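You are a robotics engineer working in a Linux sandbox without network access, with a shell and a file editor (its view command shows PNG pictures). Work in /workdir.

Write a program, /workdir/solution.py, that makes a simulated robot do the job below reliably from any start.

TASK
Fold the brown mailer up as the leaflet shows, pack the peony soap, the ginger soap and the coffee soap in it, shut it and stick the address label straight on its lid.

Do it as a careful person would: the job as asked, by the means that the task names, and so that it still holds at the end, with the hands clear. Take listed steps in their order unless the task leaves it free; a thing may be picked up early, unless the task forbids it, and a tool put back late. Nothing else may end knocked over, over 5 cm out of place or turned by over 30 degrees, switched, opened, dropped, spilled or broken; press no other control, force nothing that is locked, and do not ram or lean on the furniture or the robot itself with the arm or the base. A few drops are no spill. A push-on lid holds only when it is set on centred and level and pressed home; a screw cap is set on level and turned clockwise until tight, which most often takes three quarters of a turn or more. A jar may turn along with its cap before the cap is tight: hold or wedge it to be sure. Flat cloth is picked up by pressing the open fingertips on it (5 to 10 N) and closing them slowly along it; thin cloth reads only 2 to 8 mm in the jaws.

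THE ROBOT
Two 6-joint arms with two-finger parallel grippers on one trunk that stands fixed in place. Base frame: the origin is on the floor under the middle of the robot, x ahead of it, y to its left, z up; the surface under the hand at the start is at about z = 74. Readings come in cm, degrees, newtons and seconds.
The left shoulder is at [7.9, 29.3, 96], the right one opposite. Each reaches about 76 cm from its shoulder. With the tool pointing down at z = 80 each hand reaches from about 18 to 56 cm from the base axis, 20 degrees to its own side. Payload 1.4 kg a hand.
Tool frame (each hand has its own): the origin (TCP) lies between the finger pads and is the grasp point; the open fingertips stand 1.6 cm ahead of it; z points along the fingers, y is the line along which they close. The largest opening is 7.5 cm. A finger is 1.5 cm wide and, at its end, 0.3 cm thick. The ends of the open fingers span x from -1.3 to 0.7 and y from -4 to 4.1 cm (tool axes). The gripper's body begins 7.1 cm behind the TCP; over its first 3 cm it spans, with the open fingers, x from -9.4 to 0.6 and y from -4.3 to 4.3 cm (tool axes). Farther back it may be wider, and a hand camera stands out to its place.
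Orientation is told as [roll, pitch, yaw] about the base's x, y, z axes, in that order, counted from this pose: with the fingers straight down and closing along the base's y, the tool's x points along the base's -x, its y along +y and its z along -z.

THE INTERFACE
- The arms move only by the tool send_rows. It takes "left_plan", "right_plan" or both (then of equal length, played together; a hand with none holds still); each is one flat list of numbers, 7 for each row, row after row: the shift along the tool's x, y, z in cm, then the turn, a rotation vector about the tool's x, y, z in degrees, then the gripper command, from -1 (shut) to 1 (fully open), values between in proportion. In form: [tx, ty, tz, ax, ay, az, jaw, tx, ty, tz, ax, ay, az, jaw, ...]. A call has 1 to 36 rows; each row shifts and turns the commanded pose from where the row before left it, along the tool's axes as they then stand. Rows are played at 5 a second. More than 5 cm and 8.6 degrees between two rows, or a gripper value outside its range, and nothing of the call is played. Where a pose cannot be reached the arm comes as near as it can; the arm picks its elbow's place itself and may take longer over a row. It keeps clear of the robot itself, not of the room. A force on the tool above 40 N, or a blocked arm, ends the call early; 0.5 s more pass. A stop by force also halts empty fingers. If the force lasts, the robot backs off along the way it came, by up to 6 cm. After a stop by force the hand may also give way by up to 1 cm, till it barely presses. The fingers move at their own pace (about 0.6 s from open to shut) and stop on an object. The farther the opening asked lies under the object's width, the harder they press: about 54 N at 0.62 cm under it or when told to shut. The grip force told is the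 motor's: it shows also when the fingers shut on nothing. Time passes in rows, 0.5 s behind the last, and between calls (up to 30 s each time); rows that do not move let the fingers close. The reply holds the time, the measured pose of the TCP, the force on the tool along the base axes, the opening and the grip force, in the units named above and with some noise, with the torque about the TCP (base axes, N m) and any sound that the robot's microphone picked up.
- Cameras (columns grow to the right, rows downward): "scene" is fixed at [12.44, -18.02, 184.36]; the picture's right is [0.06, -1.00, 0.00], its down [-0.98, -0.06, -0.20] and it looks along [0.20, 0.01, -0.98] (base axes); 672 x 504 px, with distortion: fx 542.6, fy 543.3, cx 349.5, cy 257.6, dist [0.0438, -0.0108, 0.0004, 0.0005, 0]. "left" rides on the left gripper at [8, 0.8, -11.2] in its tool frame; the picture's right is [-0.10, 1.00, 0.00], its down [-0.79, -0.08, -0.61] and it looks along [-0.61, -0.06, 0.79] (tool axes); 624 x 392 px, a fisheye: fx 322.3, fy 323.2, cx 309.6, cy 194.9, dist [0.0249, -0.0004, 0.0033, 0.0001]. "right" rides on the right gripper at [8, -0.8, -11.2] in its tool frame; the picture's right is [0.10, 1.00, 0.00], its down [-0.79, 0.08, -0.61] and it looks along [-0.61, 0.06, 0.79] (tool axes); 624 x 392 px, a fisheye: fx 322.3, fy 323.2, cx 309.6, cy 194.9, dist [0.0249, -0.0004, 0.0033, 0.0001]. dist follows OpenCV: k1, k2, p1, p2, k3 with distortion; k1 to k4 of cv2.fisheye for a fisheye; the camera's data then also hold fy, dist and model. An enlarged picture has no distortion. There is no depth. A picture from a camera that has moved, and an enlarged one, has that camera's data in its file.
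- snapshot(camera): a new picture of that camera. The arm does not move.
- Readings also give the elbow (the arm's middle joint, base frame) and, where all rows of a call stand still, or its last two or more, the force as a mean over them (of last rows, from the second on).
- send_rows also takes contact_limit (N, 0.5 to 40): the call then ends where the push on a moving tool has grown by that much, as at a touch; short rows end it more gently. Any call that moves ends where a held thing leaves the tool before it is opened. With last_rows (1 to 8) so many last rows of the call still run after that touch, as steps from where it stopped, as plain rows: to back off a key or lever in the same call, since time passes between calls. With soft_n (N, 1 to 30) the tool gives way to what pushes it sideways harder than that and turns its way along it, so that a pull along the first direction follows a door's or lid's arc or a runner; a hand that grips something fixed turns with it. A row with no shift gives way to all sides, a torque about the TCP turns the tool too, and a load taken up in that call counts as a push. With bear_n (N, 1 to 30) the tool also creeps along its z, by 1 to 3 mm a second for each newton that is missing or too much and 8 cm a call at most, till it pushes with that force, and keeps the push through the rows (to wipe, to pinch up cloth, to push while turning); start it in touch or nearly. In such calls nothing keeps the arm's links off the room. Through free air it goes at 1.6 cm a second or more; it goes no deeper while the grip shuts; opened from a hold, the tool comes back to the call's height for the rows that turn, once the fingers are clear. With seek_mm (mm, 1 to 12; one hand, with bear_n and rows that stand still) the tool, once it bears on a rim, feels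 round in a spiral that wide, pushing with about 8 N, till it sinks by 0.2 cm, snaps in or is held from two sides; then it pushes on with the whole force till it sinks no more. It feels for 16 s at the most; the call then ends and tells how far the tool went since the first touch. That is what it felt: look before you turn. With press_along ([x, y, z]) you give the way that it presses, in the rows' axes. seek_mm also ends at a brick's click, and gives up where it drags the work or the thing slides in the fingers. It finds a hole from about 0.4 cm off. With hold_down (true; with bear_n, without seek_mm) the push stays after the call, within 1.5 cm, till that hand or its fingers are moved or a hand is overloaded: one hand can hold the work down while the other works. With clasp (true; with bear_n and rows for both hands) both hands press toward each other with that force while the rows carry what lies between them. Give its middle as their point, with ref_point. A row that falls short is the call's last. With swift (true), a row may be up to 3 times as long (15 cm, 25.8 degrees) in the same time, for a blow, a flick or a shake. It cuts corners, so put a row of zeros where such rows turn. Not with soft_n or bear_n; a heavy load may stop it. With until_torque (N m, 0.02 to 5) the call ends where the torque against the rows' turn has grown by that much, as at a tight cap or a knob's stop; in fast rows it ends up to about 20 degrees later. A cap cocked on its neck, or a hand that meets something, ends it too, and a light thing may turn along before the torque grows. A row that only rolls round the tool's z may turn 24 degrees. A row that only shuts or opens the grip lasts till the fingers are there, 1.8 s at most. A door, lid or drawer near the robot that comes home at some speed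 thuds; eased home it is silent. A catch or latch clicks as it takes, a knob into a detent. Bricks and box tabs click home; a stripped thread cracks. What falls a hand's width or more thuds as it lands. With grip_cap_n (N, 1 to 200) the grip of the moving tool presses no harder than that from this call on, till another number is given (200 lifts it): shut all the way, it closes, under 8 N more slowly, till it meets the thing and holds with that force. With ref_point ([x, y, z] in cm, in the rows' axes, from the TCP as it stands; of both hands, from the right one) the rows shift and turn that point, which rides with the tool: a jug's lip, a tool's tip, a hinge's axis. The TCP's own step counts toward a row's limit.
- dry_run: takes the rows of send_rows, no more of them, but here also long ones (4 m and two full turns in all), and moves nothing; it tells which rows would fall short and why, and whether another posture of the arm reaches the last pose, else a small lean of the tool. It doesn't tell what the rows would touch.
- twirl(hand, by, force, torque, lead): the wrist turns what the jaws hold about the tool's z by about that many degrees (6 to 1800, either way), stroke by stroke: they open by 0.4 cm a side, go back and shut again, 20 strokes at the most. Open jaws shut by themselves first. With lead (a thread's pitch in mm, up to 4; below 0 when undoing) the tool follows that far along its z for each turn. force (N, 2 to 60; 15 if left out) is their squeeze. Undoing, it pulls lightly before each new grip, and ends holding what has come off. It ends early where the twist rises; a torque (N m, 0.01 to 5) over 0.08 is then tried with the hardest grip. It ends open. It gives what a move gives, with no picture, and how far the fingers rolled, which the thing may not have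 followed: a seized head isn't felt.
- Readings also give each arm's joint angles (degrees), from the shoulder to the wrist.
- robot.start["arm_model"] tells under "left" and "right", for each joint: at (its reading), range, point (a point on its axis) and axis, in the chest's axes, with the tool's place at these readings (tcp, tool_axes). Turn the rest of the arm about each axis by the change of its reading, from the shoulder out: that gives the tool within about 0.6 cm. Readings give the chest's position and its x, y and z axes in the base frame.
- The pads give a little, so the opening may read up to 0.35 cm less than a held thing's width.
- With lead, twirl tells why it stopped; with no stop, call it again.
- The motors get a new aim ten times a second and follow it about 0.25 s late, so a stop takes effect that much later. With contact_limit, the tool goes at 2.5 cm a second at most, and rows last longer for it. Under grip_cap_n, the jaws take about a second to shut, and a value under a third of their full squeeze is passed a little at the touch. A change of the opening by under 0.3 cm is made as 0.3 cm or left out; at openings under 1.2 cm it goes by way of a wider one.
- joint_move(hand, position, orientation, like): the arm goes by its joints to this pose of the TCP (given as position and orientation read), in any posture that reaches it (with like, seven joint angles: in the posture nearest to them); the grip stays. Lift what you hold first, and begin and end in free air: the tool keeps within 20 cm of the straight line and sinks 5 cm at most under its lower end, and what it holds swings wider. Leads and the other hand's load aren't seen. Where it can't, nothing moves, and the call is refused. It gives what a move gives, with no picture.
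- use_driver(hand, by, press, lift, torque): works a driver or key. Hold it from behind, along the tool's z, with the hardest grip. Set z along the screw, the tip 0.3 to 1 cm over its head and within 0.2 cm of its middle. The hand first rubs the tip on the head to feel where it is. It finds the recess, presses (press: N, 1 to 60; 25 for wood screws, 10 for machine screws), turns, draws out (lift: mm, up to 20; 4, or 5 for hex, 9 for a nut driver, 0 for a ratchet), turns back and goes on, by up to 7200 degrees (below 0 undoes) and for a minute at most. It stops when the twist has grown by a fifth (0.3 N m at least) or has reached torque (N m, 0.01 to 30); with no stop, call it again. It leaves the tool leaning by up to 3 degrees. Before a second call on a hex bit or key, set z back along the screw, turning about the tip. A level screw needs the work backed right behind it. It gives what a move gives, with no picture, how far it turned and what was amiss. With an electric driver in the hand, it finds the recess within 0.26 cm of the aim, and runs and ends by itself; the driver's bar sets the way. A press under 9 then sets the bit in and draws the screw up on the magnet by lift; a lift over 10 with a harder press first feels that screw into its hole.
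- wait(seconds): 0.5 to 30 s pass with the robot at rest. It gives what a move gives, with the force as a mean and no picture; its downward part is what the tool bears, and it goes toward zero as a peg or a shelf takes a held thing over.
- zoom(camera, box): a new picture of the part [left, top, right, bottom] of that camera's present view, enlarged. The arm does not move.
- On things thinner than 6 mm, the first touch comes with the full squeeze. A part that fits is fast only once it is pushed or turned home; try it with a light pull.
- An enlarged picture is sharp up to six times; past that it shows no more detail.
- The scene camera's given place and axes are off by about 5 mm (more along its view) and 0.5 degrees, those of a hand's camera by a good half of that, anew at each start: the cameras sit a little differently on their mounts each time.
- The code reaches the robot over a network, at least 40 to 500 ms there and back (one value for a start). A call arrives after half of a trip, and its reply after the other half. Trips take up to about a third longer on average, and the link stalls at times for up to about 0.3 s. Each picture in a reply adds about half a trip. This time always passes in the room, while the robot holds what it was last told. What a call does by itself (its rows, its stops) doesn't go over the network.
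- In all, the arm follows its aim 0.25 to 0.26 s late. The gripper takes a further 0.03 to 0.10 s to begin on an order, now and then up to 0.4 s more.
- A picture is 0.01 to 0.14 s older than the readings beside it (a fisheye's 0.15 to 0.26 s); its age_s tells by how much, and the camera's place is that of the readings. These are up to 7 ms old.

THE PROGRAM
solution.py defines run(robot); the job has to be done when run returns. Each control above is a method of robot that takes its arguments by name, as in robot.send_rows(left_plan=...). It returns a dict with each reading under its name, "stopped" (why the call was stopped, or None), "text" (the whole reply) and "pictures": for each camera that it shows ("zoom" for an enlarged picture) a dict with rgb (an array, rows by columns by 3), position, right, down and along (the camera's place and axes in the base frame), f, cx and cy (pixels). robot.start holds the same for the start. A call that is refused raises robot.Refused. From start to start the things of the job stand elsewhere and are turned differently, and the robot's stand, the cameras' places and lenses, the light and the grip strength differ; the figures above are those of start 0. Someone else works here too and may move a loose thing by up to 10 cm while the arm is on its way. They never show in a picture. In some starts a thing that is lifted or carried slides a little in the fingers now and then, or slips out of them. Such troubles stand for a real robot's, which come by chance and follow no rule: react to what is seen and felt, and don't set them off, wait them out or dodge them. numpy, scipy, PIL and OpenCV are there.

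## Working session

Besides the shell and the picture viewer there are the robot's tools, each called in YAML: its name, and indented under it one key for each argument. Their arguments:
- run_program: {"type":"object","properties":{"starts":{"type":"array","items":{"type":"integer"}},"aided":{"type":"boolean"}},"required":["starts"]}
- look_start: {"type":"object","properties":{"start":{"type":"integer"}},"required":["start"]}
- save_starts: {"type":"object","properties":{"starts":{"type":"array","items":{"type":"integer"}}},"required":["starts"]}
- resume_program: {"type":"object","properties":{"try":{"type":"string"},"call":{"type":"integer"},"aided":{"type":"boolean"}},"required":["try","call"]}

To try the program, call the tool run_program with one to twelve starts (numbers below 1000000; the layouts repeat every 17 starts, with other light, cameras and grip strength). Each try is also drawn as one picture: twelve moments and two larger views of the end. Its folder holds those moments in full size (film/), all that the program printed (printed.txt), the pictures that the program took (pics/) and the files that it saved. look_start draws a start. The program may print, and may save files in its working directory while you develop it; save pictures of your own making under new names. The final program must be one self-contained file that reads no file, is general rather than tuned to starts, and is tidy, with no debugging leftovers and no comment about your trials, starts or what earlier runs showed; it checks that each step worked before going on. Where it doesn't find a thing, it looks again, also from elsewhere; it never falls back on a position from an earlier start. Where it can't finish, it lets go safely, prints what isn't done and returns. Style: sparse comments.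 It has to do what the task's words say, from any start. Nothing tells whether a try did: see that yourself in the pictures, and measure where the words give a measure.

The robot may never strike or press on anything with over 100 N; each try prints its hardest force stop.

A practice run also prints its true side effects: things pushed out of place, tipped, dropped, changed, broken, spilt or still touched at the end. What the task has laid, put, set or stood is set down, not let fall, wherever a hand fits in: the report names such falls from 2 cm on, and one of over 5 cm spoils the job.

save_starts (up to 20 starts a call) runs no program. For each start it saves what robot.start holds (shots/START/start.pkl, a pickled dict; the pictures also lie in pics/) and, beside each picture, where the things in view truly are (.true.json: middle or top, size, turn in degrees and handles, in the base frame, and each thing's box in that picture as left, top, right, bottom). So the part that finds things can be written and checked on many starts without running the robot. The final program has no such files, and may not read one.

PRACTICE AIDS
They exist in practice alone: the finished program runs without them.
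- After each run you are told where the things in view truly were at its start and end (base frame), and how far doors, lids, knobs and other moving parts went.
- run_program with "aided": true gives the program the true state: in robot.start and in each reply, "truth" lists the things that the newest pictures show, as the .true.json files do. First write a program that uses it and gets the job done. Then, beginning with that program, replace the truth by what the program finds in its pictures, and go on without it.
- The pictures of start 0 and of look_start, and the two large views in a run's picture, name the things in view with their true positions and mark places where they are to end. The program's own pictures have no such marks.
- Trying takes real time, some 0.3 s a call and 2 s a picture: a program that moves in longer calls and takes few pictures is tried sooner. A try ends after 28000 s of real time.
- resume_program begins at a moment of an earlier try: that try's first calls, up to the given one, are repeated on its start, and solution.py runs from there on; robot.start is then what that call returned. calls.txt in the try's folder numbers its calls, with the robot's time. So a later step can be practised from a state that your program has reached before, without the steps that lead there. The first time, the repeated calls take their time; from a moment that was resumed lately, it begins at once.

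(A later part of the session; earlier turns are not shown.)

```bash
cd /workdir; cat src/i_move.py src/j_soap.py; cat dev.py exp/h.py exp/all.py
```

```text
PLACES = spots((33, 48, 1.5), (-8, 24, 2), (-25, 25, 5))
BASE_CORNERS = box_corners((-HALF_X, HALF_X), (-HALF_Y, HALF_Y), (0,))


def outline(shape):
    return edge_points(shape)[::5]


class Task:
    """A part of the job. It can be done in several ways; keys are the hand poses that a way depends on."""

    shape, ways, tries, movable = {}, [None], 4, True
    soap = mapped = None

    def ease(self, job, where):
        """For each way and each spot of the mailer, how much there is to spare."""
        room = np.minimum(job.room.clearance(laid_at(where, outline(self.shape))) + 0.5,
                          job.room.inset(laid_at(where, BASE_CORNERS)).min(axis=1))
        return np.minimum([job.ease(self.keys(way), where) for way in self.ways], 6 * room)

    def way(self, job, spot):
        return self.ways[np.argmax(self.ease(job, spot[None])[:, 0])]


def soaps_covered(job, shape, where):
    """How many soaps would be in the way, for each spot of the mailer."""
    points = laid_at(where, np.vstack([outline(shape), (0, HALF_Y + 1 if shape else INNER_END + 2, 0)]))
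    return np.sum([soap_block(spot).distance(points).min(axis=1) < 1.8 for spot in job.soaps.values()], axis=0)


def plan(job, tasks):
    """A spot for the mailer for each task, with room to spare and few moves. The first is None if it can stay."""
    here = spot_of(job.place)
    where = np.vstack([here, PLACES])
    apart = norm((where[:, None] - where) * (1, 1, 0.3))
    cost, onward, covered = np.zeros(len(where)), [], {}
    for task in tasks[::-1]:
        if len(task.shape) not in covered:
            covered[len(task.shape)] = 7 * soaps_covered(job, task.shape, where)
        moving = np.where(apart > 0, 9 + 0.15 * apart if task.movable else np.inf, 0)
        moving = moving + covered[len(task.shape)] * ((apart > 0) | (task is tasks[0]))
        if task.mapped is None:
            task.mapped = task.ease(job, PLACES).max(axis=0)
        ease = np.r_[task.ease(job, here[None]).max(), task.mapped]
        cost = cost + 0.12 * (EASY - ease) ** 2 + 8 * np.maximum(0, 4 - ease) + 0.02 * norm((where - (39, 1, 0)) * (1, 1, 0.5))
        total = cost + moving
        cost = total.min(axis=1)
        onward.append(total.argmin(axis=1))
    chosen = [0]
    for step in onward[::-1]:
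        chosen.append(step[chosen[-1]])
    return where[chosen[1:]], chosen[1] != 0


def route_to(job, target):
    """Spots along a way for the mailer to a target, round whatever stands on the table."""
    start = spot_of(job.place)
    vias = spots((-9, 9, 3), (-9, 9, 3), (0, 1, 0.125))
    vias = vias * (1, 1, 0) + start + (target - start) * np.column_stack([0.5 + 0 * vias[:, :2], vias[:, 2]])
    s = np.linspace(0, 1, 13)[:, None, None]
    routes = np.swapaxes(np.vstack([start + s * (vias - start), vias + s[1:] * (target - vias)]), 0, 1)
    spare = np.minimum(job.room.clearance(laid_at(routes, outline(job.angles))),
                       job.room.inset(laid_at(routes, BASE_CORNERS)).min(axis=-1) + 2)
    lacking = np.maximum(0, np.minimum(2.5, np.linspace(spare[0, 0], spare[0, -1], spare.shape[1])) - spare)
    steps = norm(np.diff(routes, axis=1) * (1, 1, 0.35))
    return routes[np.argmin(steps.sum(axis=1) + 0.5 * (steps ** 2).sum(axis=1) + 3 * (lacking ** 2).sum(axis=1))]


def slide_blank(job, route):
    """Slides the blank under two fingertips, as far along a route as they can take it in one stroke."""
    handles = [(0, 14), (0, -14), (1, 8), (1, -8)]
    flat = max(job.angles.values()) < 8
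    if flat:
        handles += [(0, 21), (0, -21), (0, 0), (-9, 7), (-9, -7), (9, 12), (9, -12), (18, 7), (18, -7), (18, 0), (26, 0)]
    tips = laid_at(route, [(*handle, CARD) for handle in handles])
    strokes = {}
    for hand in HANDS:
        strokes[hand] = []
        for k in range(len(handles)):
            options = []
            for lean in (10, 19, 30)[:2 + flat]:
                R = tilted(0, lean, -50)
                where = tips[:, k] * (1, 1, 0)
                ease = np.minimum(job.ease([(hand, touch(0.6 * EZ, R, 0))], where), 5 * job.room.inset(where))
                options.append((np.minimum.accumulate(ease), R))
            strokes[hand].append(max(options, key=lambda option: option[0].clip(0, 8).sum()))

    def reach(pair):
        a, b = pair
        ease = np.minimum(strokes["left"][a][0], strokes["right"][b][0])
        return np.sum(np.minimum.accumulate(np.minimum(ease, 5 * (tips[:, a, 1] - tips[:, b, 1] - 19))) > 5)

    pair = max(np.ndindex(len(handles), len(handles)), key=reach)
    count, pair = reach(pair), dict(zip(HANDS, pair))
    if count < 2:
        raise Failed("the blank lies out of reach")

    def pressing(hand, n, force=(0, 0, 0)):
        return touch(tips[n, pair[hand]], Step(pose(R=strokes[hand][pair[hand]][1])).mirrored(SIDE[hand]).T[:3, :3], 0, force=force)

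    job.travel({h: job.local(h, lifted(pressing(h, 0), 9 * EZ, OPEN)) for h in HANDS})
    before = job.place
    if not job.look(*HANDS) or norm(job.place[:3, 3] - before[:3, 3]) > 2:
        return
    tips = apply(job.place @ inv(before), tips[:1]) * np.linspace(1, 0, len(tips))[:, None, None] \
        + tips - tips[:1] * np.linspace(1, 0, len(tips))[:, None, None]
    job.arms.move({h: [lifted(pressing(h, 0), z * EZ) for z in (4, 1.2)] for h in HANDS}, speed=12, rest=1)
    job.arms.move({h: [pressing(h, 0), pressing(h, 0, -5 * EZ)] for h in HANDS}, speed=4, rest=1)
    held = [apply(inv(job.place) @ job.arms[h].at, (0.3, 0, 1.6)) for h in HANDS]
    marks = np.unique(np.r_[np.arange(0, count, 3), count - 1])
    job.arms.move({h: [pressing(h, b, 2.3 * unit(tips[b, pair[h]] - tips[a, pair[h]]) - 5 * EZ) for a, b in zip(marks, marks[1:])]
                   for h in HANDS}, speed=7, rest=2)
    S(job, 'slid', HANDS)
    ends = [apply(job.arms[h].at, (0.3, 0, 1.6)) for h in HANDS]
    turn = atan2(*(ends[0] - ends[1])[1::-1]) - atan2(*(held[0] - held[1])[1::-1])
    job.track.place = on_table(*(np.mean(ends, axis=0) - rot(EZ, turn) @ np.mean(held, axis=0))[:2], turn)
    job.arms.move({h: [Step(job.arms[h].at, 0), Step(shifted(job.arms[h].at, 3 * EZ), 0),
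                       Step(shifted(job.arms[h].at, 10 * EZ), OPEN)] for h in HANDS}, speed=14, rest=2)
    job.track.may_have_moved(1, 4)
    job.look(*HANDS)


def at_side(y, z, tilt, lean, opening, force=(0, 0)):
    """The step with the inner fingertip at a place in the box's cross-section."""
    return touch((0.3 + (lean - 12) / 16, y, z), rot(EX, -tilt) @ tilted(0, lean, 0), opening, -1, (0, *force))


def astride_side(z, opening, press=0.0):
    """The step with a side wall between the fingers, leant so far that the palm reaches the wall's top."""
    return Step(at_side(10.5 - opening / 2, z, 0, 46, opening).T, opening, -press * EZ, (0.4, 0, -7))


def take_wall(job, hand):
    """Grips a locked side wall. Returns whether it is between the fingers."""
    job.travel({hand: astride_side(9.5, 4.5)})
    job.move({hand: [astride_side(6, 3.5), astride_side(2.6, 2.8)]}, speed=10, rest=1)
    job.arms.grip({hand: 0})
    S(job, 'wall', [hand])
    return job.arms[hand].width > 0.45


def let_go(job, hands, opening=3.5, by=8 * EZ):
    steps = {h: Step(job.at(h), opening) for h in hands}
    job.move({h: [job.step(h).toward(Step(step.T, job.step(h).opening), x) for x in (0.4, 0.8, 1, 1)]
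              + [step, step, lifted(step, by)] for h, step in steps.items()}, speed=14)


def oversee(job, moved=(0.6, 2), shapes=()):
    job.travel(both(OVERSEE))
    job.track.may_have_moved(*moved)
    return job.look(*HANDS, shapes=shapes)


def carry_box(job, route):
    """Slides the box along a route by a locked side wall."""
    hand = job.locked[0]
    if take_wall(job, hand):
        grasp = inv(job.place) @ job.arms[hand].at
        job.arms.move({hand: [on_table(*spot) @ grasp for spot in route[6::6]]}, speed=10, spin=20, rest=2)
        job.track.place = on_table(*spot_of(job.arms[hand].at @ inv(grasp)))
    let_go(job, [hand])
    oversee(job, (1, 3))


SLOTS = {"peony": 5.75, "ginger": 0.0, "coffee": -5.75}
PACKING = [(0, 30), (0.8, 36), (-1.2, 22), (-1.8, 17), (1.5, 42)]
SKEWS = [(0, 0)] + [(a * roll, b * yaw) for roll, yaw in ((10, 14), (13, 22)) for a in (1, -1) for b in (1, -1)]
GATE = vec(-1, 28, 9)


def on_soap(grasp, opening=6.8, up=0.0, back=0.0):
    """The step that has a soap's width between the fingers, in the soap's own frame."""
    offset, lean, turn, roll, yaw = grasp
    R = rot(EZ, turn + yaw) @ rot(EX, roll) @ tilted(0, lean, 0)
    return backed(touch((offset * cos(turn), 0, max(0.75, 0.4 + 3.4 * sin(abs(roll))) + up), R, opening), back)


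def soap_ease(job, kind, grasp, where):
    """How much there is to spare in taking or leaving a soap at each of some spots."""
    blocks = [soap_block(spot) for other, spot in job.soaps.items() if other != kind]
    keys = [("left", step) for step in (on_soap(grasp), on_soap(grasp, 6.8, 2.5, 4), on_soap(grasp, 5, 8))]
    return job.ease(keys, where, blocks + box_blocks(job.place) * bool(job.locked))


def best_grasp(job, kind, grasps):
    """The plainest of some grasps that goes well for a soap where it lies, and how well."""
    eases = [soap_ease(job, kind, grasp, job.soaps[kind][None])[0] - 0.3 * abs(grasp[3]) for grasp in grasps]
    return grasps[np.argmax(eases)], max(eases)


def packing_grasps():
    return [(offset, lean, turn, 0, 0) for offset, lean in PACKING for turn in (0, 180)]


def round_the_lid(job, step):
    """The way between the gate beside the box and a step over the table, for a hand that must pass the upright lid."""
    high = lifted(step, EZ * max(0, 10.5 - step.T[2, 3]))
    return [lifted(high, EY * max(0, GATE[1] - high.T[1, 3])), high]


def go_left(job, step):
    """Takes the left hand to a step given in the base frame."""
    goal = job.local("left", step)
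    if job.locked:
        here = Step(job.at("left"), OPEN)
        near = norm(here.T[:2, 3] - goal.T[:2, 3]) < 6 and gap(here.T, goal.T)[1] < 30
        job.move({"left": ([] if near else round_the_lid(job, here)[::-1] + round_the_lid(job, goal)) + [goal]}, rest=3)
    else:
        job.travel({"left": goal}, 7.5)


def search_soap(job, kind):
    """Looks for a soap all over the table. Returns whether it was found."""
    job.soaps.pop(kind, None)
    job.rest("right")
    for step in SURVEY[1:] + SURVEY[:1]:
        go_left(job, step)
        sight_soaps(job, [job.picture("left")], [other for other in SOAPS if other not in job.packed])
        if kind in job.soaps:
            return True
    return False


def take_soap(job, kind, grasp):
    """Picks a soap up. Returns False if it is to be tried anew."""
    spot = job.soaps[kind]
    go_left(job, on_soap(grasp, OPEN, 2.5, 5).placed(on_table(*spot)))
    view = job.picture("left")
    found = find_soaps(view, view.without(job.place, job.angles), spots_round(spot, 13.2, 1.2, 90, 15))
    if kind not in found:
        if not search_soap(job, kind):
            raise Failed(f"the {kind} soap was not found")
        return False
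    change = found[kind][1] - spot
    change[2] = wrap(change[2], 180)
    job.soaps[kind] = spot = spot + change
    S(job, f'{kind} {grasp} {change} {found[kind][0]:.2f}', [])
    if norm(change[:2]) > 2.5 or abs(change[2]) > 15:
        return False
    frame = on_table(*spot)
    job.arms.move({"left": on_soap(grasp, up=2.2)}, frame, speed=10, rest=1)
    job.arms.settle("left")
    job.arms.move({"left": [on_soap(grasp, up=z) for z in (1.4, 0.8, 0.4, 0.15, 0)]}, frame, rest=1)
    job.arms.grip({"left": 0}, grip_cap_n=30)
    S(job, 'soap', ['left'])
    if holds_soap(job):
        return True
    job.arms.move({"left": [on_soap(grasp, OPEN)] * 3 + [on_soap(grasp, OPEN, 6)]}, frame, speed=10, grip_cap_n=200)
    return False


def holds_soap(job):
    return 3.9 < job.arms["left"].width < 5.9


def storage(job, kind, grasp, busy):
    """The best spot to lay a soap at, away from busy points and easy to pack from, and how good it is."""
    room = job.room
    where = spots((room.front + 4, 66, 2), (14, room.left - 3, 2), (-60, 60, 15)) + (0, 0, grasp[2])
    rim = laid_at(where, np.vstack([*border(SOAP, 0, 1), EZ]))
    taken = np.vstack([busy, apply(job.place, edge_points(job.angles))])
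    spare = np.min([spatial.KDTree(taken[:, :2]).query(rim[..., :2])[0].min(axis=1) - 1, room.inset(rim).min(axis=1) + 0.5,
                    room.clearance(rim, [soap_block(spot) for other, spot in job.soaps.items() if other != kind])], axis=0)
    where, spare = where[spare >= min(0.3, spare.max())], spare[spare >= min(0.3, spare.max())]
    score = np.minimum(5 * spare, soap_ease(job, kind, grasp, where))
    score = np.minimum(score, np.max([soap_ease(job, kind, g, where) for g in packing_grasps()], axis=0))
    best = np.argmax(score - 0.06 * norm(where[:, :2] - job.soaps[kind][:2]) - 0.02 * np.abs(wrap(where[:, 2], 180)))
    return where[best], score[best]


def move_soap(job, kind, *choices):
    """Lays a soap where it is clear of the first set of busy points that leaves it a place. Returns whether there is one."""
    grasps = [(0, lean, turn, *skew) for skew in SKEWS for lean in (15, 28, 4, 41, -8) for turn in (0, 180)]
    grasp = best_grasp(job, kind, grasps)[0]
    for busy in choices:
        spot, score = storage(job, kind, grasp, busy)
        if score > 2.5:
            break
    else:
        return False
    job.rest("right")
    if not take_soap(job, kind, grasp):
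        return True
    up = 8.5 if max(job.angles.values()) > 8 else 3
    job.arms.move({"left": [on_soap(grasp, 0, up).placed(on_table(*s)) for s in (job.soaps[kind], spot)]}, speed=14, rest=1)
    job.arms.move({"left": [on_soap(grasp, 0, z) for z in (1.2, 0.6, 0.2, -0.1, -0.3)]}, on_table(*spot), speed=9, rest=1)
    kept = holds_soap(job)
    S(job, f'laid {spot} {score:.0f}', ['left'])
    job.arms.move({"left": [on_soap(grasp)] * 3 + [on_soap(grasp, up=6)]}, on_table(*spot), speed=12, grip_cap_n=200)
    job.soaps[kind] = spot
    job.shifts.append(kind)
    if not kept and not search_soap(job, kind):
        raise Failed(f"the {kind} soap slipped and was not found")
    return True


def busy_points(job, tasks, places, route):
    """Low points of the mailer and the hands in the work to come."""
    points = [laid_at(route, edge_points(job.angles)[::2]).reshape(-1, 3)]
    if job.locked:
        points.append(laid_at(route, apply(astride_side(2, 3).T, hand_points("left", 3))).reshape(-1, 3))
    for task, spot in zip(tasks, places):
        points.append(laid_at(spot, edge_points(task.shape)))
        for hand, step in task.keys(task.way(job, spot)):
            points.append(laid_at(spot, apply(step.mirrored(SIDE[hand]).T, hand_points(hand, step.opening))))
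    points = np.vstack(points)
    return points[points[:, 2] < TABLE + SOAP[2] + 1]


def make_room(job, tasks):
    """Moves soaps and the mailer till the first of the tasks can be done."""
    for _ in range(20):
        places, moving = plan(job, tasks)
        route = route_to(job, places[0]) if moving else places[:1]
        now, ahead = (busy_points(job, tasks[:n], places, route) for n in (1, len(tasks)))
        flat = max(job.angles.values()) < 8
        S(job, f'plan {np.unique(places, axis=0).round(1).tolist() if moving else ""}', [])
        for kind in sorted(job.soaps, key=lambda kind: -job.soaps[kind][0]):
            near, later = (soap_block(job.soaps[kind]).distance(busy).min(initial=9) for busy in (now, ahead))
            awkward = (flat or tasks[0].soap == kind) and best_grasp(job, kind, packing_grasps())[1] < 4
            if near < 1.0 and job.shifts.count(kind) < 4 and move_soap(job, kind, ahead, now):
                break
            if (awkward or flat and later < 0.5) and job.shifts.count(kind) < 2 and move_soap(job, kind, ahead):
                break
        else:
            if not moving:
                return
            (carry_box if job.locked else slide_blank)(job, route)
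    raise Failed("no room could be made for the work")


def count_bands(job, view):
    """How many soaps' paper bands the picture shows inside the box."""
    rgb = cv2.GaussianBlur(view.camera.rgb.astype(np.float32), (0, 0), 1.5) + 15
    cells = spots((-5.4, 5.4, 0.3), (-9.6, 9.6, 0.3), (CARD + SOAP[2], CARD + SOAP[2], 1))
    return np.nansum(view.values(np.log(rgb[..., 0] / rgb[..., 1]), apply(job.place, cells)) < 0.14) * 0.09


def in_slot(kind, grasp, opening=0.0, up=0.0):
    """The step that has a soap in its place in the box; the outer ones go in tilted, to keep the finger off the wall."""
    y = SLOTS[kind]
    tilt = 10 * np.sign(y)
    frame = pose((0.8, y, CARD + SOAP[1] / 2 * sin(abs(tilt)) + up), rot(EX, tilt))
    return on_soap((*grasp[:2], 0, 0, 0), opening).placed(frame)


BOX = {"front": 90, "back": 90, **{h + part: 90 for h in HANDS for part in (" outer", " top", " inner", " front ear", " back ear")}}


class Pack(Task):
    shape, tries = BOX, 7

    def __init__(self, kind):
        self.soap, self.trouble = kind, f"the {kind} soap is not packed"

    def keys(self, way):
        return [("left", in_slot(self.soap, grasp, 5.3, up)) for grasp in PACKING[:3] for up in (0, 8)]

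    def done(self, job):
        return self.soap in job.packed

    def attempt(self, job, way):
        kind = self.soap
        job.travel({"right": lifted(OVERSEE, 5 * EY)})
        grasp = best_grasp(job, kind, packing_grasps())[0]
        if not take_soap(job, kind, grasp):
            return
        over = in_slot(kind, grasp, up=7.6)
        gate = lifted(in_slot("ginger", grasp), GATE - EZ)
        job.move({"left": round_the_lid(job, Step(job.at("left"), 0))[::-1] + [gate, lifted(over, 0.5 * EZ)]}, speed=16, rest=2)
        job.look("right")
        if holds_soap(job):
            job.move({"left": [over, in_slot(kind, grasp, up=2.6)]}, speed=8, rest=1)
            job.arms.settle("left")
            job.move({"left": [in_slot(kind, grasp, up=z) for z in (1.6, 0.8, 0.3, 0, -0.3)]}, rest=1)
        S(job, 'slot', ['left'])
        kept = holds_soap(job)
        free = Step(job.step("left").T, 5.4)
        job.move({"left": [free] * 3 + [lifted(free, 2.2 * EZ), lifted(over, EZ, 5.4)]}, speed=10, grip_cap_n=200)
        job.travel({"left": touch((-2, 2, 11), tilted(0, 26, 0), OPEN)})
        job.look("left")
        S(job, f'bands {count_bands(job, job.views[0]):.0f}', [])
        if kept or not search_soap(job, kind):
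            job.packed.append(kind)
            job.soaps.pop(kind, None)
# development helpers (not part of the final program)
import pickle, time as _time, json as _json, os as _os
np.set_printoptions(precision=2, suppress=True, linewidth=200)
LONG={'left front ear':'left front ear','right front ear':'right front ear','left back ear':'left back ear','right back ear':'right back ear','left outer wall':'left outer','right outer wall':'right outer','left wall top':'left top','right wall top':'right top','left inner wall':'left inner','right inner wall':'right inner','front wall':'front','back wall':'back','lid':'lid','tuck flap':'tuck','left lid wing':'left wing','right lid wing':'right wing'}
def short(n): return ''.join(w[0] for w in n.split()) if ' ' in n else n[0].upper()
def truth_of(reply): return {t['name']:t for t in reply.get('truth',[]) or []}
def true_angles(reply): return {LONG[n[13:]]:t['now'] for n,t in truth_of(reply).items() if n[13:] in LONG and 'now' in t}
def true_box(reply):
    t=truth_of(reply).get('brown mailer')
    if not t: return None
    B=on_table(*t['centre'][:2],t['yaw']+90)
    ax=[np.cross(t2['axis'],EZ) if n[13:]=='front wall' else None for n,t2 in truth_of(reply).items() if n[13:]=='front wall']
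    return B
def fmt_angles(a): return ' '.join(f'{short(k)}{v:.0f}' for k,v in sorted(a.items()) if abs(v)>=.5)
def notes_of(r): return ' '.join('|'+l[:170] for l in r.get('text','').split('\n') if l.strip() and not l.startswith(('time','left_','right_','chest','left joints','right joints','stops so far')))
def overlay(view,path=None,arms=None):
    im=np.ascontiguousarray(view.camera.rgb.copy())
    if view.hidden is not None:
        cs,_=cv2.findContours(view.hidden,cv2.RETR_LIST,cv2.CHAIN_APPROX_NONE);cv2.drawContours(im,cs,-1,(255,0,255),1)
    im=cv2.resize(im,None,fx=2,fy=2,interpolation=cv2.INTER_CUBIC)
    for uv,n,d,w in zip(*getattr(view,'last',[])):
        c=(0,255,0) if w>.2 and abs(d)<1.5 else (255,0,0)
        cv2.circle(im,tuple(np.int32((uv*2+.5)*8)),12,c,-1,cv2.LINE_AA,3)
    if path: cv2.imwrite(path,im[...,::-1])
    return im
class _P(pickle.Pickler):
    def persistent_id(s,o): return o.__name__ if isinstance(o,type) and globals().get(o.__name__) is o and o.__name__!='Rotation' else None
class _U(pickle.Unpickler):
    def persistent_load(s,n): return globals()[n]
def dump(o,p):
    with open(p,'wb') as f: _P(f).dump(o)
def load(p): return _U(open(p,'rb')).load()

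import builtins as _b
_LOGF=[None]
def print(*a,flush=False,show=False,**k):
    if _LOGF[0] is None: _LOGF[0]=open('log.txt','w')
    _b.print(*a,file=_LOGF[0],flush=True,**k)
    if show: _b.print(*a,**k)

class Counted:
    def __init__(s,r,n=0): s.r=r;s.n=n;s.start=r.start;s.Refused=r.Refused;s.truth=r.start.get('truth');s.known={}
    def __getattr__(s,k):
        def f(**kw):
            s.n+=1;rep=getattr(s.r,k)(**kw)
            if 'truth' in rep: s.truth=rep['truth']
            return rep
        return f
def tru(J): return {'truth':J.robot.truth}
def ckpt(J,tasks,task):
    r=J.robot;J.robot=J.arms.robot=None;J.arms.reply={k:v for k,v in J.arms.reply.items() if k!='pictures'};J.ncalls=r.n
    views=J.__dict__.pop('views',None)
    dump((J.__dict__,[(t.tries,t.mapped) for t in tasks]),f'ck_{r.n}.pkl');J.robot=J.arms.robot=r;J.views=views
    np.save(f'ck_{r.n}.npy',key_of(J.arms.reply))
    print(f'== call {r.n} t{J.arms.reply["time"]:.0f}',task if isinstance(task,str) else ('ok' if task.done(J) else 'NOT DONE'),flush=True)
def key_of(r): return np.r_[r['time']/30,r['left_joint angles'],r['right_joint angles']]
def begin(robot):
    import glob
    tasks=all_tasks()
    if robot.start['time']<1: return Job(Counted(robot)),tasks,False
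    name=min(sorted(glob.glob('/workdir/runs/*/ck_*.npy'))[::-1],key=lambda f:norm(np.load(f)-key_of(robot.start)).round(1))
    print('resumed from',name,norm(np.load(name)-key_of(robot.start)),show=True)
    J=Job.__new__(Job);d,tt=load(name[:-3]+'pkl');J.__dict__.update(d)
    J.robot=J.arms.robot=Counted(robot,J.ncalls)
    return J,tasks,name.split('runs/')[1][:-4]
def S(J,tag,hands=HANDS,finger=0):
    out=[tag]
    for h in hands:
        A=J.arms[h];s=SIDE[h];T=J.at(h);G=Step(inv(J.place)@A.goal).mirrored(s).T
        tip=vec(.3,finger*(A.width/2+.12),1.6);tg=vec(.3,finger*(A.step.opening/2+.12),1.6)
        out.append(f"{h[0]}{apply(T,tip).round(1)} e{(apply(T,tg)-apply(G,tg)).round(1)}{twist_between(G,T)[3:].round()} x{(J.place[:3,:3].T@A.exerted(tip*(1,s,1))*(1,s,1)).round()} w{A.width:.1f}"+(f" g{J.arms.reply[h+'_gripper_force']:.0f}" if J.arms.reply.get(h+'_gripper_force',0)>2 else ''))
    t=truth_of(tru(J)).get('brown mailer')
    if t:
        D=inv(J.place)@on_table(*t['centre'][:2],t['yaw']+90)
        out.append(f"M{D[:2,3].round(1)} {heading(D):.0f}"+(f" tilt{t['tilt']} z{t['centre'][2]}" if t['tilt'] or t['centre'][2]>74.25 else ''))
    print(re.sub(r'\s+',' ',' '.join(out)),fmt_angles({k:v for k,v in true_angles(tru(J)).items() if abs(v-SHOWN.get(k,0))>1.5}),notes_of(J.arms.reply),flush=True)
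    SHOWN.update({k:v for k,v in true_angles(tru(J)).items() if abs(v-SHOWN.get(k,0))>1.5})
SHOWN={}
_look=Job.look
RAW={}
_view=View.__init__
def grab(s,source,picture,arms): RAW[source]=picture;_view(s,source,picture,arms)
View.__init__=grab
_fit=Tracker.fit
def logged_fit(T,views,shapes=()):
    r=T.arms.robot;T.arms.robot=None;T.arms.reply={k:v for k,v in T.arms.reply.items() if k!='pictures'}
    if len(views)<3: dump(dict(track=T,raw={v.source:RAW[v.source] for v in views},truth=r.truth,shapes=shapes),f'look_{r.n:03d}.pkl')
    T.arms.robot=r
    found=_fit(T,views,shapes);ta=true_angles({'truth':r.truth});B=true_box({'truth':r.truth})
    print(f'  look{r.n}',np.sum(list(found.values()),0),spot_of(T.place).round(1),'' if B is None else (spot_of(B)-spot_of(T.place)).round(1),' '.join(f'{short(k)}{T.angles[k]:.0f}/{v:.0f}' for k,v in ta.items() if abs(v-T.angles[k])>2.5),flush=True)
    return found
Tracker.fit=logged_fit
def cheat(J,sigma=1.5):
    J.track.expect(true_angles(tru(J)),sigma)
_corr=Arm.correct
VERB=[0]
def corr(s):
    if VERB[0]: print('   settle',s.name[0],'%.2f'%s.miss(),s.kin.solve(s.reading_for(s.goal,0.))[0]-(s.q-s.PLAY*s.push()),s.way)
    _corr(s)
Arm.correct=corr
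LOG=[]
_note=Arms.note
def note(s,reply):
    _note(s,reply)
    LOG.append({h:dict(aim=s[h].aim,read=s[h].read,goal=s[h].goal,way=s[h].way,f=reply[h+'_wrist_force'],t=reply[h+'_torque'],q=reply[h+'_joint angles'],w=s[h].width) for h in HANDS})
    LOG[-1]['text']=notes_of(reply)
    if reply.get('stopped') or 'as far as' in reply['text']: print('  !!',s.robot.n,notes_of(reply),flush=True)
Arms.note=note
def allang(J,tag,srcs=('scene','left','right')):
    a={}
    for s in srcs:
        J.robot.snapshot(camera=s);a.update(true_angles(tru(J)))
    print('   ',tag,' '.join(f'{short(k)}{v:.1f}' for k,v in sorted(a.items())),flush=True)
def tab(J,hand):
    a=true_angles(tru(J));k=[hand+x for x in(' outer',' top',' inner')]
    if all(x in a for x in k):
        p=apply(fold({'left'+x[len(hand):]:a[x] for x in k})['left inner'],(0,INNER_END,CARD/2));print('      tab %.2f %.2f'%(p[1],p[2]),[a[x] for x in k],flush=True)

def snap(J,name,*cams):
    for c in cams or ('scene','left','right'):
        cv2.imwrite(f'{name}_{c}.png',J.robot.snapshot(camera=c)['pictures'][c]['rgb'][...,::-1])
def variant():
    import fcntl
    with open('/workdir/variant.txt','r+') as f:
        fcntl.flock(f,fcntl.LOCK_EX);k=int(f.read());f.seek(0);f.write(str(k+1));f.truncate()
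    return k
import traceback
def run(robot):
    job,tasks,resumed=begin(robot)
    try:
        if not resumed:
            survey(job)
            print('found',spot_of(job.place),{k:v.round(1) for k,v in job.soaps.items()},spot_of(job.label),job.room.front,job.room.left)
            ckpt(job,tasks,'survey')
        if not getattr(job,'calibrated',False):
            make_room(job,tasks)
            calibrate(job);job.calibrated=True
            ckpt(job,tasks,'calibrated')
        work(job,tasks)
        print('ALL DONE',show=True)
    except Exception:
        print(traceback.format_exc());print(traceback.format_exc().strip().split('\n')[-1],show=True)
    pickle.dump(LOG,open('log.pkl','wb'))
```

```bash
cd /workdir; cat src/k_fold.py
```

```text
CREASE_LENGTH = {"front": 21, "back": 21, "lid": 19.5, "tuck": 18.4, "side": 11.6, "wing": 10.5, "ear": 6.25}


def set_by(angle):
    """The angle to which a crease springs back after being bent so far."""
    return max(0.0, 0.6 * (angle - 15))


def resistance(kind, angle, rest):
    """The torque (N cm) that holds a crease at an angle, given the angle at which it rests."""
    peak = max(angle, max(rest, 0) / 0.6 + 15)
    share = max(0.0, angle - set_by(peak)) / (peak - set_by(peak))
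    return CREASE_LENGTH[kind] * np.interp(peak, (30, 55), (3.2, 1.7)) * share


def pushing(frame, edge, outward, R, finger, depth, force=0.0, away=None, opening=5.0):
    """The step in which a finger lies against the outer face of a panel, depth inside a point of its edge.

    While the panel is still low the finger also bears on that edge, to carry it by friction.
    """
    edge = apply(frame, (*edge, CARD / 2))
    along, push = frame[:3, :3] @ vec(*outward, 0), frame[:3, 2]
    slant = min(0, wrap(atan2(R[:, 2] @ push, -R[:, 2] @ along) - 60) + 60)
    down, side = push * sin(slant) - along * cos(slant), push * cos(slant) + along * sin(slant)
    away = max(-1.0, slant / 35) if away is None else away
    tip = edge + min(depth, (edge[2] - 0.6) / max(0.1, -down[2]) if slant else depth) * down - (0.25 + away) * side
    return touch(tip, R, opening, finger, force * push - along * (force > 0) * np.interp(slant, (-35, -10), (2.5 + 0.5 * force, 0)))


def land(job, steps):
    """Brings hands down gently until they press as their steps say."""
    job.move({h: [lifted(s, 1.5 * EZ), lifted(s, 0.8 * EZ)] for h, s in steps.items()}, speed=8, rest=1)
    job.arms.settle(*steps)
    job.move({h: [lifted(s, z * EZ) for z in (0.4, 0.1, -0.2)] + [lifted(s, 0).toward(s, x) for x in (0.3, 0.6, 1)]
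              for h, s in steps.items()})


def stand_back(job):
    job.travel(both(PARK))


class Pry(Task):
    """Clamps a flap between a fingertip in its crease and one beyond its edge and rolls it up, till it stays up enough.

    A way is the hand, a point of the crease, the direction of the flap and the hand's posture.
    """

    tries = 7

    def __init__(self, name, kind, length, angle, enough, ways):
        self.name, self.kind, self.length, self.angle, self.enough, self.ways = name, kind, length, angle, enough, ways
        self.trouble = f"the {name} flap would not lift"
        self.clamp = max(13, 1.9 * resistance(kind, 15, 0) / length)

    def rolled(self, way, angle, opening, press=0.0, offset=(0, 0)):
        _, hinge, outward, R = way
        outward = vec(*outward, 0)
        tip = vec(*hinge, CARD) + offset[0] * outward + offset[1] * EZ
        return touch(tip, rot(np.cross(outward, EZ), angle - 2) @ R, opening, -np.sign(R[:, 1] @ outward), -press * EZ)

    def down(self, way):
        return self.rolled(way, -0.3, min(OPEN, self.length + 1.2), offset=(-0.35, 0))

    def keys(self, way):
        return [(way[0], step) for step in (self.down(way), lifted(self.down(way), 7 * EZ), self.rolled(way, self.angle, self.length))]

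    def done(self, job):
        return job.angles[self.name] > self.enough

    def attempt(self, job, way):
        hand, rest, down = way[0], job.angles[self.name], self.down(way)
        press = 18 + 2 * (self.tries % 3)

        def clamped(angle):
            step = self.rolled(way, angle, self.length - 0.3, np.interp(angle, (15, 35), (press, 0.9 * self.clamp)))
            step.opening -= 0.3 + min(angle / 10, 1)
            return step

        job.rest(OTHER[hand])
        job.travel({hand: lifted(down, (2.5 + self.length * sin(rest)) * EZ)})
        if not job.look(hand) or norm(job.step(hand).T[:2, 3] - down.T[:2, 3]) > 2:
            return
        turns = [a for a in (0, 0, 1, 2, 4, 7, *sweep(10, self.angle, 5)) if a < 25 or job.margin(hand, clamped(a)) > 2]
        land(job, {hand: Step(down.T, down.opening, (0, 0, -12))})
        job.move({hand: Step(down.T, self.length - 0.4, (0, 0, -12))}, rest=5, grip_cap_n=20)
        S(job, 'clamp', [hand])
        job.move({hand: [clamped(a) for a in turns]}, grip_cap_n=self.clamp)
        S(job, 'rolled', [hand])
        if self.kind == "front" and rest < 8:
            loose = [self.rolled(way, a, OPEN, 0.9 * self.clamp) for a in (turns[-1], turns[-1], 3)]
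            job.move({hand: loose + [clamped(a) for a in (3, 3, 3, *turns[4:])]})
        job.move({hand: [self.rolled(way, turns[-1], OPEN, offset=(0, 0.3)), self.rolled(way, 27, OPEN, offset=(0, 2)),
                         lifted(down, 7 * EZ, OPEN)]}, rest=2, grip_cap_n=200)
        job.track.may_have_moved(0.4, 1.5)
        job.measure(hand, self.name, np.arange(0, 46, 3))


def pry_front():
    ways = [(hand, (-HALF_X, y), (-1, 0), tilted(-90, lean, -90)) for hand in HANDS for y in (6, -3.5) for lean in (12, 20, 27)]
    return Pry("front", "front", WALL, 48, 17, ways)


def sideways(side, x, y, leans):
    return [(hand, (x, sign * y), (0, sign), tilted(0, lean, 0)) for hand, sign in ((side, 1), (OTHER[side], -1)) for lean in leans]


def pry_side(side):
    return Pry(side + " inner", "side", INNER_END - INNER_Y, 60, 18, sideways(side, 0, INNER_Y, (10, 18, 26)))


def pry_back_ear(side):
    return Pry(side + " back ear", "ear", EAR_END - EAR_Y, 55, 14, sideways(side, 8.6, EAR_Y, (15, 22, 28)))


class PushOver(Task):
    """Folds a raised flap right over with one finger, so that it springs back to upright, while the other hand holds the base.

    A way is the hand, its posture and the other hand's step.
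    """

    def __init__(self, name, kind, edge, outward, angle, depth, enough, ways):
        self.name, self.kind, self.edge, self.outward, self.angle, self.depth = name, kind, edge, outward, angle, depth
        self.enough, self.ways, self.trouble = enough, ways, f"the {name} would not stand up"

    def step(self, way, angle, force=0.0, away=None):
        hand, R, _ = way
        name = own(hand, self.name)
        return pushing(fold({name: angle})[name], self.edge, self.outward, R, np.sign(R[:, 1] @ vec(*self.outward, 0)),
                       self.depth, force, away)

    def keys(self, way):
        steps = [lifted(self.step(way, 20), 6 * EZ)] + [self.step(way, a) for a in (20, 90, self.angle)]
        return [(way[0], step) for step in steps] + [(OTHER[way[0]], lifted(way[2], z * EZ)) for z in (0, 8)]

    def done(self, job):
        return job.angles[self.name] > self.enough

    def attempt(self, job, way):
        hand, _, hold = way
        rest, end = job.angles[self.name], self.angle
        lever = np.subtract(self.edge, PANELS[own(hand, self.name)][1]) @ self.outward - self.depth

        def bracing(push):
            brace = hold.placed(np.eye(4))
            brace.load[:2] -= 0.8 * push.load[:2] * (1, -1)
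            return brace

        stand_back(job)
        job.travel({OTHER[hand]: lifted(hold, 3 * EZ)})
        if not job.look(*HANDS):
            return
        land(job, {OTHER[hand]: hold})
        start = self.step(way, rest, away=0.8)
        job.travel({hand: lifted(start, 4 * EZ)})
        job.move({hand: lifted(start, 0.2 * EZ)}, speed=8, rest=1)
        job.arms.settle(hand)
        arc = [self.step(way, a, 0.1 + resistance(self.kind, a, rest) / np.interp(a, (65, 120), (lever + self.depth, lever)))
               for a in (rest, rest, *sweep(rest, max(rest, 60), 5), *sweep(max(rest, 60) + 10, end))]
        job.move({hand: arc, OTHER[hand]: [bracing(step) for step in arc]}, speed=8, rest=1)
        S(job, 'over', [hand])
        job.move({hand: [self.step(way, end + 4, x * resistance(self.kind, end, rest) / lever) for x in (1.8, 2.6, 3.3)]}, rest=1)
        back = [self.step(way, a, resistance(self.kind, a, set_by(end)) / lever, 0.0) for a in sweep(end, set_by(end), 15)]
        clear = self.step(way, set_by(end) - 8, away=1.0)
        job.move({hand: back + [clear, lifted(clear, 5 * EZ)]}, speed=12)
        stand_back(job)
        job.track.may_have_moved(0.5, 2)
        ears = [h + " front ear" for h in HANDS if self.name == "front"]
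        job.look(*HANDS, shapes=[{self.name: a, **dict.fromkeys(ears, np.interp(a, (65, 90), (0, -45)))} for a in np.arange(0, 100, 4)])


def on_base(x, lean, opening):
    return touch((x, 5.5, CARD), tilted(0, lean, 0), opening, force=(0, 0, -22))


def stand_front():
    ways = [(hand, rot(EY, -lean) @ tilted(-90, 27, -90), on_base(3.8, holder, OPEN))
            for holder in (5, 14) for hand in HANDS for lean in (23, 30)]
    return PushOver("front", "front", (-HALF_X - WALL, 6.5), (-1, 0), 170, 1.8, 72, ways)


def stand_back_ear(side):
    ways = [(side, rot(EY, -lean) @ tilted(0, 30, -50), on_base(1, holder, 5)) for lean in (0, 8, 15) for holder in (5, 14)]
    return PushOver(side + " back ear", "ear", (8.7, EAR_END), (0, 1), 168, 1.6, 78, ways)


def on_front(angle, y, height, force=(0, 0, 0), opening=0.0, lean=20):
    """The step that has the front wall between the fingertips, at a height along the wall."""
    wall = fold({"front": angle})["front"]
    return touch(apply(wall, (-HALF_X - height, y, CARD / 2)), rot(EY, angle - 90) @ tilted(-90, lean, -90), opening, force=force)


def behind_front_ear(angle, force=0.0, away=0.0):
    ear = fold({"front": 88, "left front ear": angle})["left front ear"]
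    behind = np.interp(angle, (-45, 0, 40, 90), (3.0, 2.4, 1.7, 0.45)) + away
    return touch(apply(ear, (-HALF_X - 3.8, EAR_Y + 3.4, CARD / 2 - behind)), tilted(0, 12, -90), 0, force=force * ear[:3, 2])


class TurnInFrontEar(Task):
    """Swings an ear of the standing front wall inward, while the other hand holds that wall."""

    def __init__(self, side):
        self.hand, self.name, self.trouble = side, side + " front ear", f"the {side} front ear would not stay in"

    def keys(self, way):
        ear = [lifted(behind_front_ear(-45), 7 * EZ)] + [behind_front_ear(a) for a in (-45, 60, 172)]
        return [(self.hand, step) for step in ear] + [(OTHER[self.hand], on_front(88, 5.5, z)) for z in (4.3, 9)]

    def done(self, job):
        return job.angles[self.name] > 78

    def attempt(self, job, way):
        hand, holder = self.hand, OTHER[self.hand]
        wall, rest = job.angles["front"], job.angles[self.name]
        stand_back(job)
        job.travel({holder: on_front(wall, 5.5, 9, opening=3)})
        job.move({holder: on_front(wall, 5.5, 4.3, opening=3)}, speed=10, rest=1)
        job.arms.grip({holder: 0})
        job.move({holder: on_front(88, 5.5, 4.3, (0, 0, -10))}, speed=5, rest=1)
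        start = behind_front_ear(rest, away=1.0)
        job.travel({hand: lifted(start, 5 * EZ)})
        job.move({hand: start}, speed=10, rest=1)
        job.move({hand: [behind_front_ear(a, resistance("ear", a, rest) / 3.0) for a in sweep(rest, 172)]}, speed=8, rest=1)
        S(job, 'over')
        back = [behind_front_ear(a, resistance("ear", a, 93) / 3.4) for a in sweep(170, 93, 15)]
        clear = behind_front_ear(85, away=0.8)
        job.move({hand: back + [clear, lifted(clear, 5 * EZ)]}, speed=12)
        job.move({holder: [on_front(wall, 5.5, 4.3), on_front(wall, 5.5, 4.3, opening=3), on_front(wall, 5.5, 9, opening=3)]}, speed=12)
        stand_back(job)
        job.track.may_have_moved(0.5, 2)
        job.look(*HANDS, shapes=[{self.name: a} for a in np.arange(-52, 100, 6)])


def on_back_ear(stage, angle, opening=0.0, press=0.0):
    """The step that has a standing back ear between the fingers: taken at one angle of the back wall, turned to another."""
    _, start, _, lean = stage
    R = tilted(0, lean, 0)
    middle = apply(fold({"back": start, "left back ear": 90})["left back ear"], (HALF_X + 3.3, EAR_Y + 2.8, CARD / 2))
    hinge = vec(HALF_X, EAR_Y, CARD / 2)
    T = turn_about(hinge, -EY, angle - start) @ touch(middle - 0.5 * R[:, 2], R).T
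    torque = resistance("back", angle, 0) if press else 0
    return Step(T, opening, -press * EZ, apply(inv(T), hinge), -torque * EY)


def stages_of(way, rest):
    """Hand, first and last angle and lean for each stage of raising the back wall."""
    hands, shares, leans = zip(*way)
    angles = rest + (87 - rest) * vec(0, *shares)
    return list(zip(hands, angles, angles[1:], leans))


def raise_back(job, stages):
    """Lifts the back wall by its ears, hand over hand. The last hand goes on holding it, and with it the blank."""
    job.travel({stage[0]: lifted(on_back_ear(stage, stage[1], 3.5), 5 * EZ) for stage in stages[:2]})
    for before, stage in zip([None] + stages, stages):
        hand, start, end, _ = stage
        job.move({hand: [lifted(on_back_ear(stage, start, 3.5), 5 * EZ), on_back_ear(stage, start, 3.5)]}, speed=12, rest=1)
        job.arms.settle(hand)
        job.arms.grip({hand: 0})
        if before:
            free = on_back_ear(before, start, 3.5)
            job.move({hand: [on_back_ear(stage, start, press=17)] * 3, OTHER[hand]: [free, free, free, backed(free, 5)]}, speed=12)
        job.move({hand: [on_back_ear(stage, a, press=17) for a in (start, *sweep(start, end, 6))]}, rest=1)
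        S(job, 'raised', [hand])


def roll_side(job, hand):
    """Carries a side wall up, rolls its inner wall over the ears and presses on the top till the tabs click."""
    low = min(2.0, 0.3 + 3.3 * sin(job.angles[hand + " inner"]))
    start = at_side(25.1, low, 45, 12, 0)
    job.travel({hand: lifted(start, 0.7 * EY + 5 * EZ)})
    job.move({hand: [lifted(start, 0.7 * EY + 2 * EZ), start]}, speed=8, rest=1)
    job.arms.settle(hand)
    job.move({hand: [at_side(23.2, low, 45, 12, 0), at_side(19.9, 1.7, 45, 12, 0)]}, speed=6, rest=1)
    arc = []
    for a in sweep(14, 104, 6):
        reach = np.interp(a, (14, 50, 104), (9.2, 8.9, 8.3))
        lean, opening = np.interp(a, (14, 85), (12, 38)), np.interp(a, (35, 75), (0, 4.5))
        arc.append(at_side(HALF_Y + reach * cos(a), 0.14 + reach * sin(a), 45, lean, opening,
                           resistance("side", a - 8, 0) / 10 * vec(-sin(a), cos(a))))
    job.move({hand: arc}, speed=8, rest=1)
    S(job, 'arc', [hand], -1)
    job.move({hand: [at_side(6.9, 8.0, 35, 39, 4.9, (-2, -3)), at_side(6.2, 6.1, 15, 41, 5.0, (-2, -4)),
                     at_side(6.7, 4.3, 5, 44, 4.4, (-2, -3))]}, speed=5, rest=1)
    S(job, 'roll', [hand], -1)
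    job.arms.sounds = ""
    job.move({hand: [at_side(8.0, 3.2, 0, 46, 3.0, (-2, -3)), astride_side(2.6, 1.5, 1), astride_side(2.0, 1.3, 5)]}, speed=5)
    S(job, 'roll', [hand], -1)


def lock_side(job, hand):
    """Sets the inner wall's tabs over their slots, without pinching, and presses on the top till they click."""
    for opening, press in ((1.0, 29), (1.05, 30), (0.97, 31), (1.0, 32), (1.09, 32)):
        job.move({hand: [astride_side(1.7, 1.4, 8)] * 2 + [astride_side(1.7, opening, x) for x in (8, 8, 8, 14, 20, 25, press)]}, rest=2)
        S(job, 'press', [hand], -1)
        job.move({hand: [astride_side(1.7, 1.35, x) for x in (press, press, press, 20, 8)]})
        S(job, 'release', [hand], -1)
        if job.arms.sounds.count("click") >= 2:
            job.locked.append(hand)
            job.track.expect({name: 90 for name in BOX if name.startswith(hand)}, 0.3)
            job.track.expect({"front": 89.5, "back": 89.5}, 1)
            break
    job.move({hand: astride_side(1.7, 1.35, 3)}, rest=1)


def side_keys(hand):
    return [(hand, step) for step in (at_side(25.8, 8, 45, 12, 0), at_side(25.8, 2, 45, 12, 0), at_side(25.1, 1.2, 45, 12, 0),
                                      at_side(8.8, 8.2, 45, 38, 4.5), at_side(6.2, 6.1, 15, 41, 5), astride_side(1.7, 1.3),
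                                      astride_side(9.5, 3.5), lifted(astride_side(7, 1.3), -6 * EX))]


def side_shapes(job, hand):
    """The shapes that a side wall may have sprung back to."""
    if hand in job.locked:
        return ()
    return [{hand + " outer": outer, hand + " top": top, hand + " inner": inner}
            for outer in (0, 20, 35, 50, 65) for top in (0, 25, 50) for inner in (20, 45)]


class FirstSide(Task):
    """Raises the back wall and locks the left side over the ears."""

    trouble, tries = "the left side did not lock", 3
    ways = [[("right", 1 / 3, lean), ("left", 2 / 3, 3), ("right", 1, 3)] for lean in (3, 9)]
    ways += [[("left", 0.55, first), ("right", 1, second)] for first in (-12, -5) for second in (0, 6)]

    def keys(self, way):
        return side_keys("left") + [(stage[0], step) for stage in stages_of(way, 0) for step in (
            lifted(on_back_ear(stage, stage[1], 3.5), 5 * EZ), on_back_ear(stage, stage[1]), on_back_ear(stage, stage[2]))]

    def done(self, job):
        return "left" in job.locked

    def attempt(self, job, way):
        stand_back(job)
        raise_back(job, stages_of(way, job.angles["back"]))
        job.travel({"left": lifted(OVERSEE, vec(2, 2, -1), 0)})
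        job.track.may_have_moved(0.4, 1.5)
        job.track.expect({"back": 87}, 5)
        if job.measure("left", "back", np.arange(0, 92, 7)) > 74:
            roll_side(job, "left")
            lock_side(job, "left")
        let_go(job, ["right"], by=vec(-4, 0, 7))
        let_go(job, ["left"])
        if not self.done(job):
            oversee(job, shapes=[{"back": a} for a in np.arange(0, 92, 5)])
        oversee(job, shapes=side_shapes(job, "left"))


class SecondSide(Task):
    """Locks the right side, while the left hand holds the box by its finished wall."""

    trouble, tries = "the right side did not lock", 3
    shape = {name: angle for name, angle in BOX.items() if name not in ("right outer", "right top", "right inner")}

    def keys(self, way):
        return side_keys("right") + [("left", astride_side(z, 3)) for z in (1.7, 9.5)]

    def done(self, job):
        return "right" in job.locked

    def attempt(self, job, way):
        job.travel({"right": OVERSEE})
        if take_wall(job, "left"):
            job.move({"left": Step(job.at("left"), 0, -12 * EZ, (0.4, 0, -4))}, rest=2)
            job.track.may_have_moved(0.4, 1.5)
            job.look("right")
            roll_side(job, "right")
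            lock_side(job, "right")
        let_go(job, HANDS)
        oversee(job, shapes=side_shapes(job, "right"))
```

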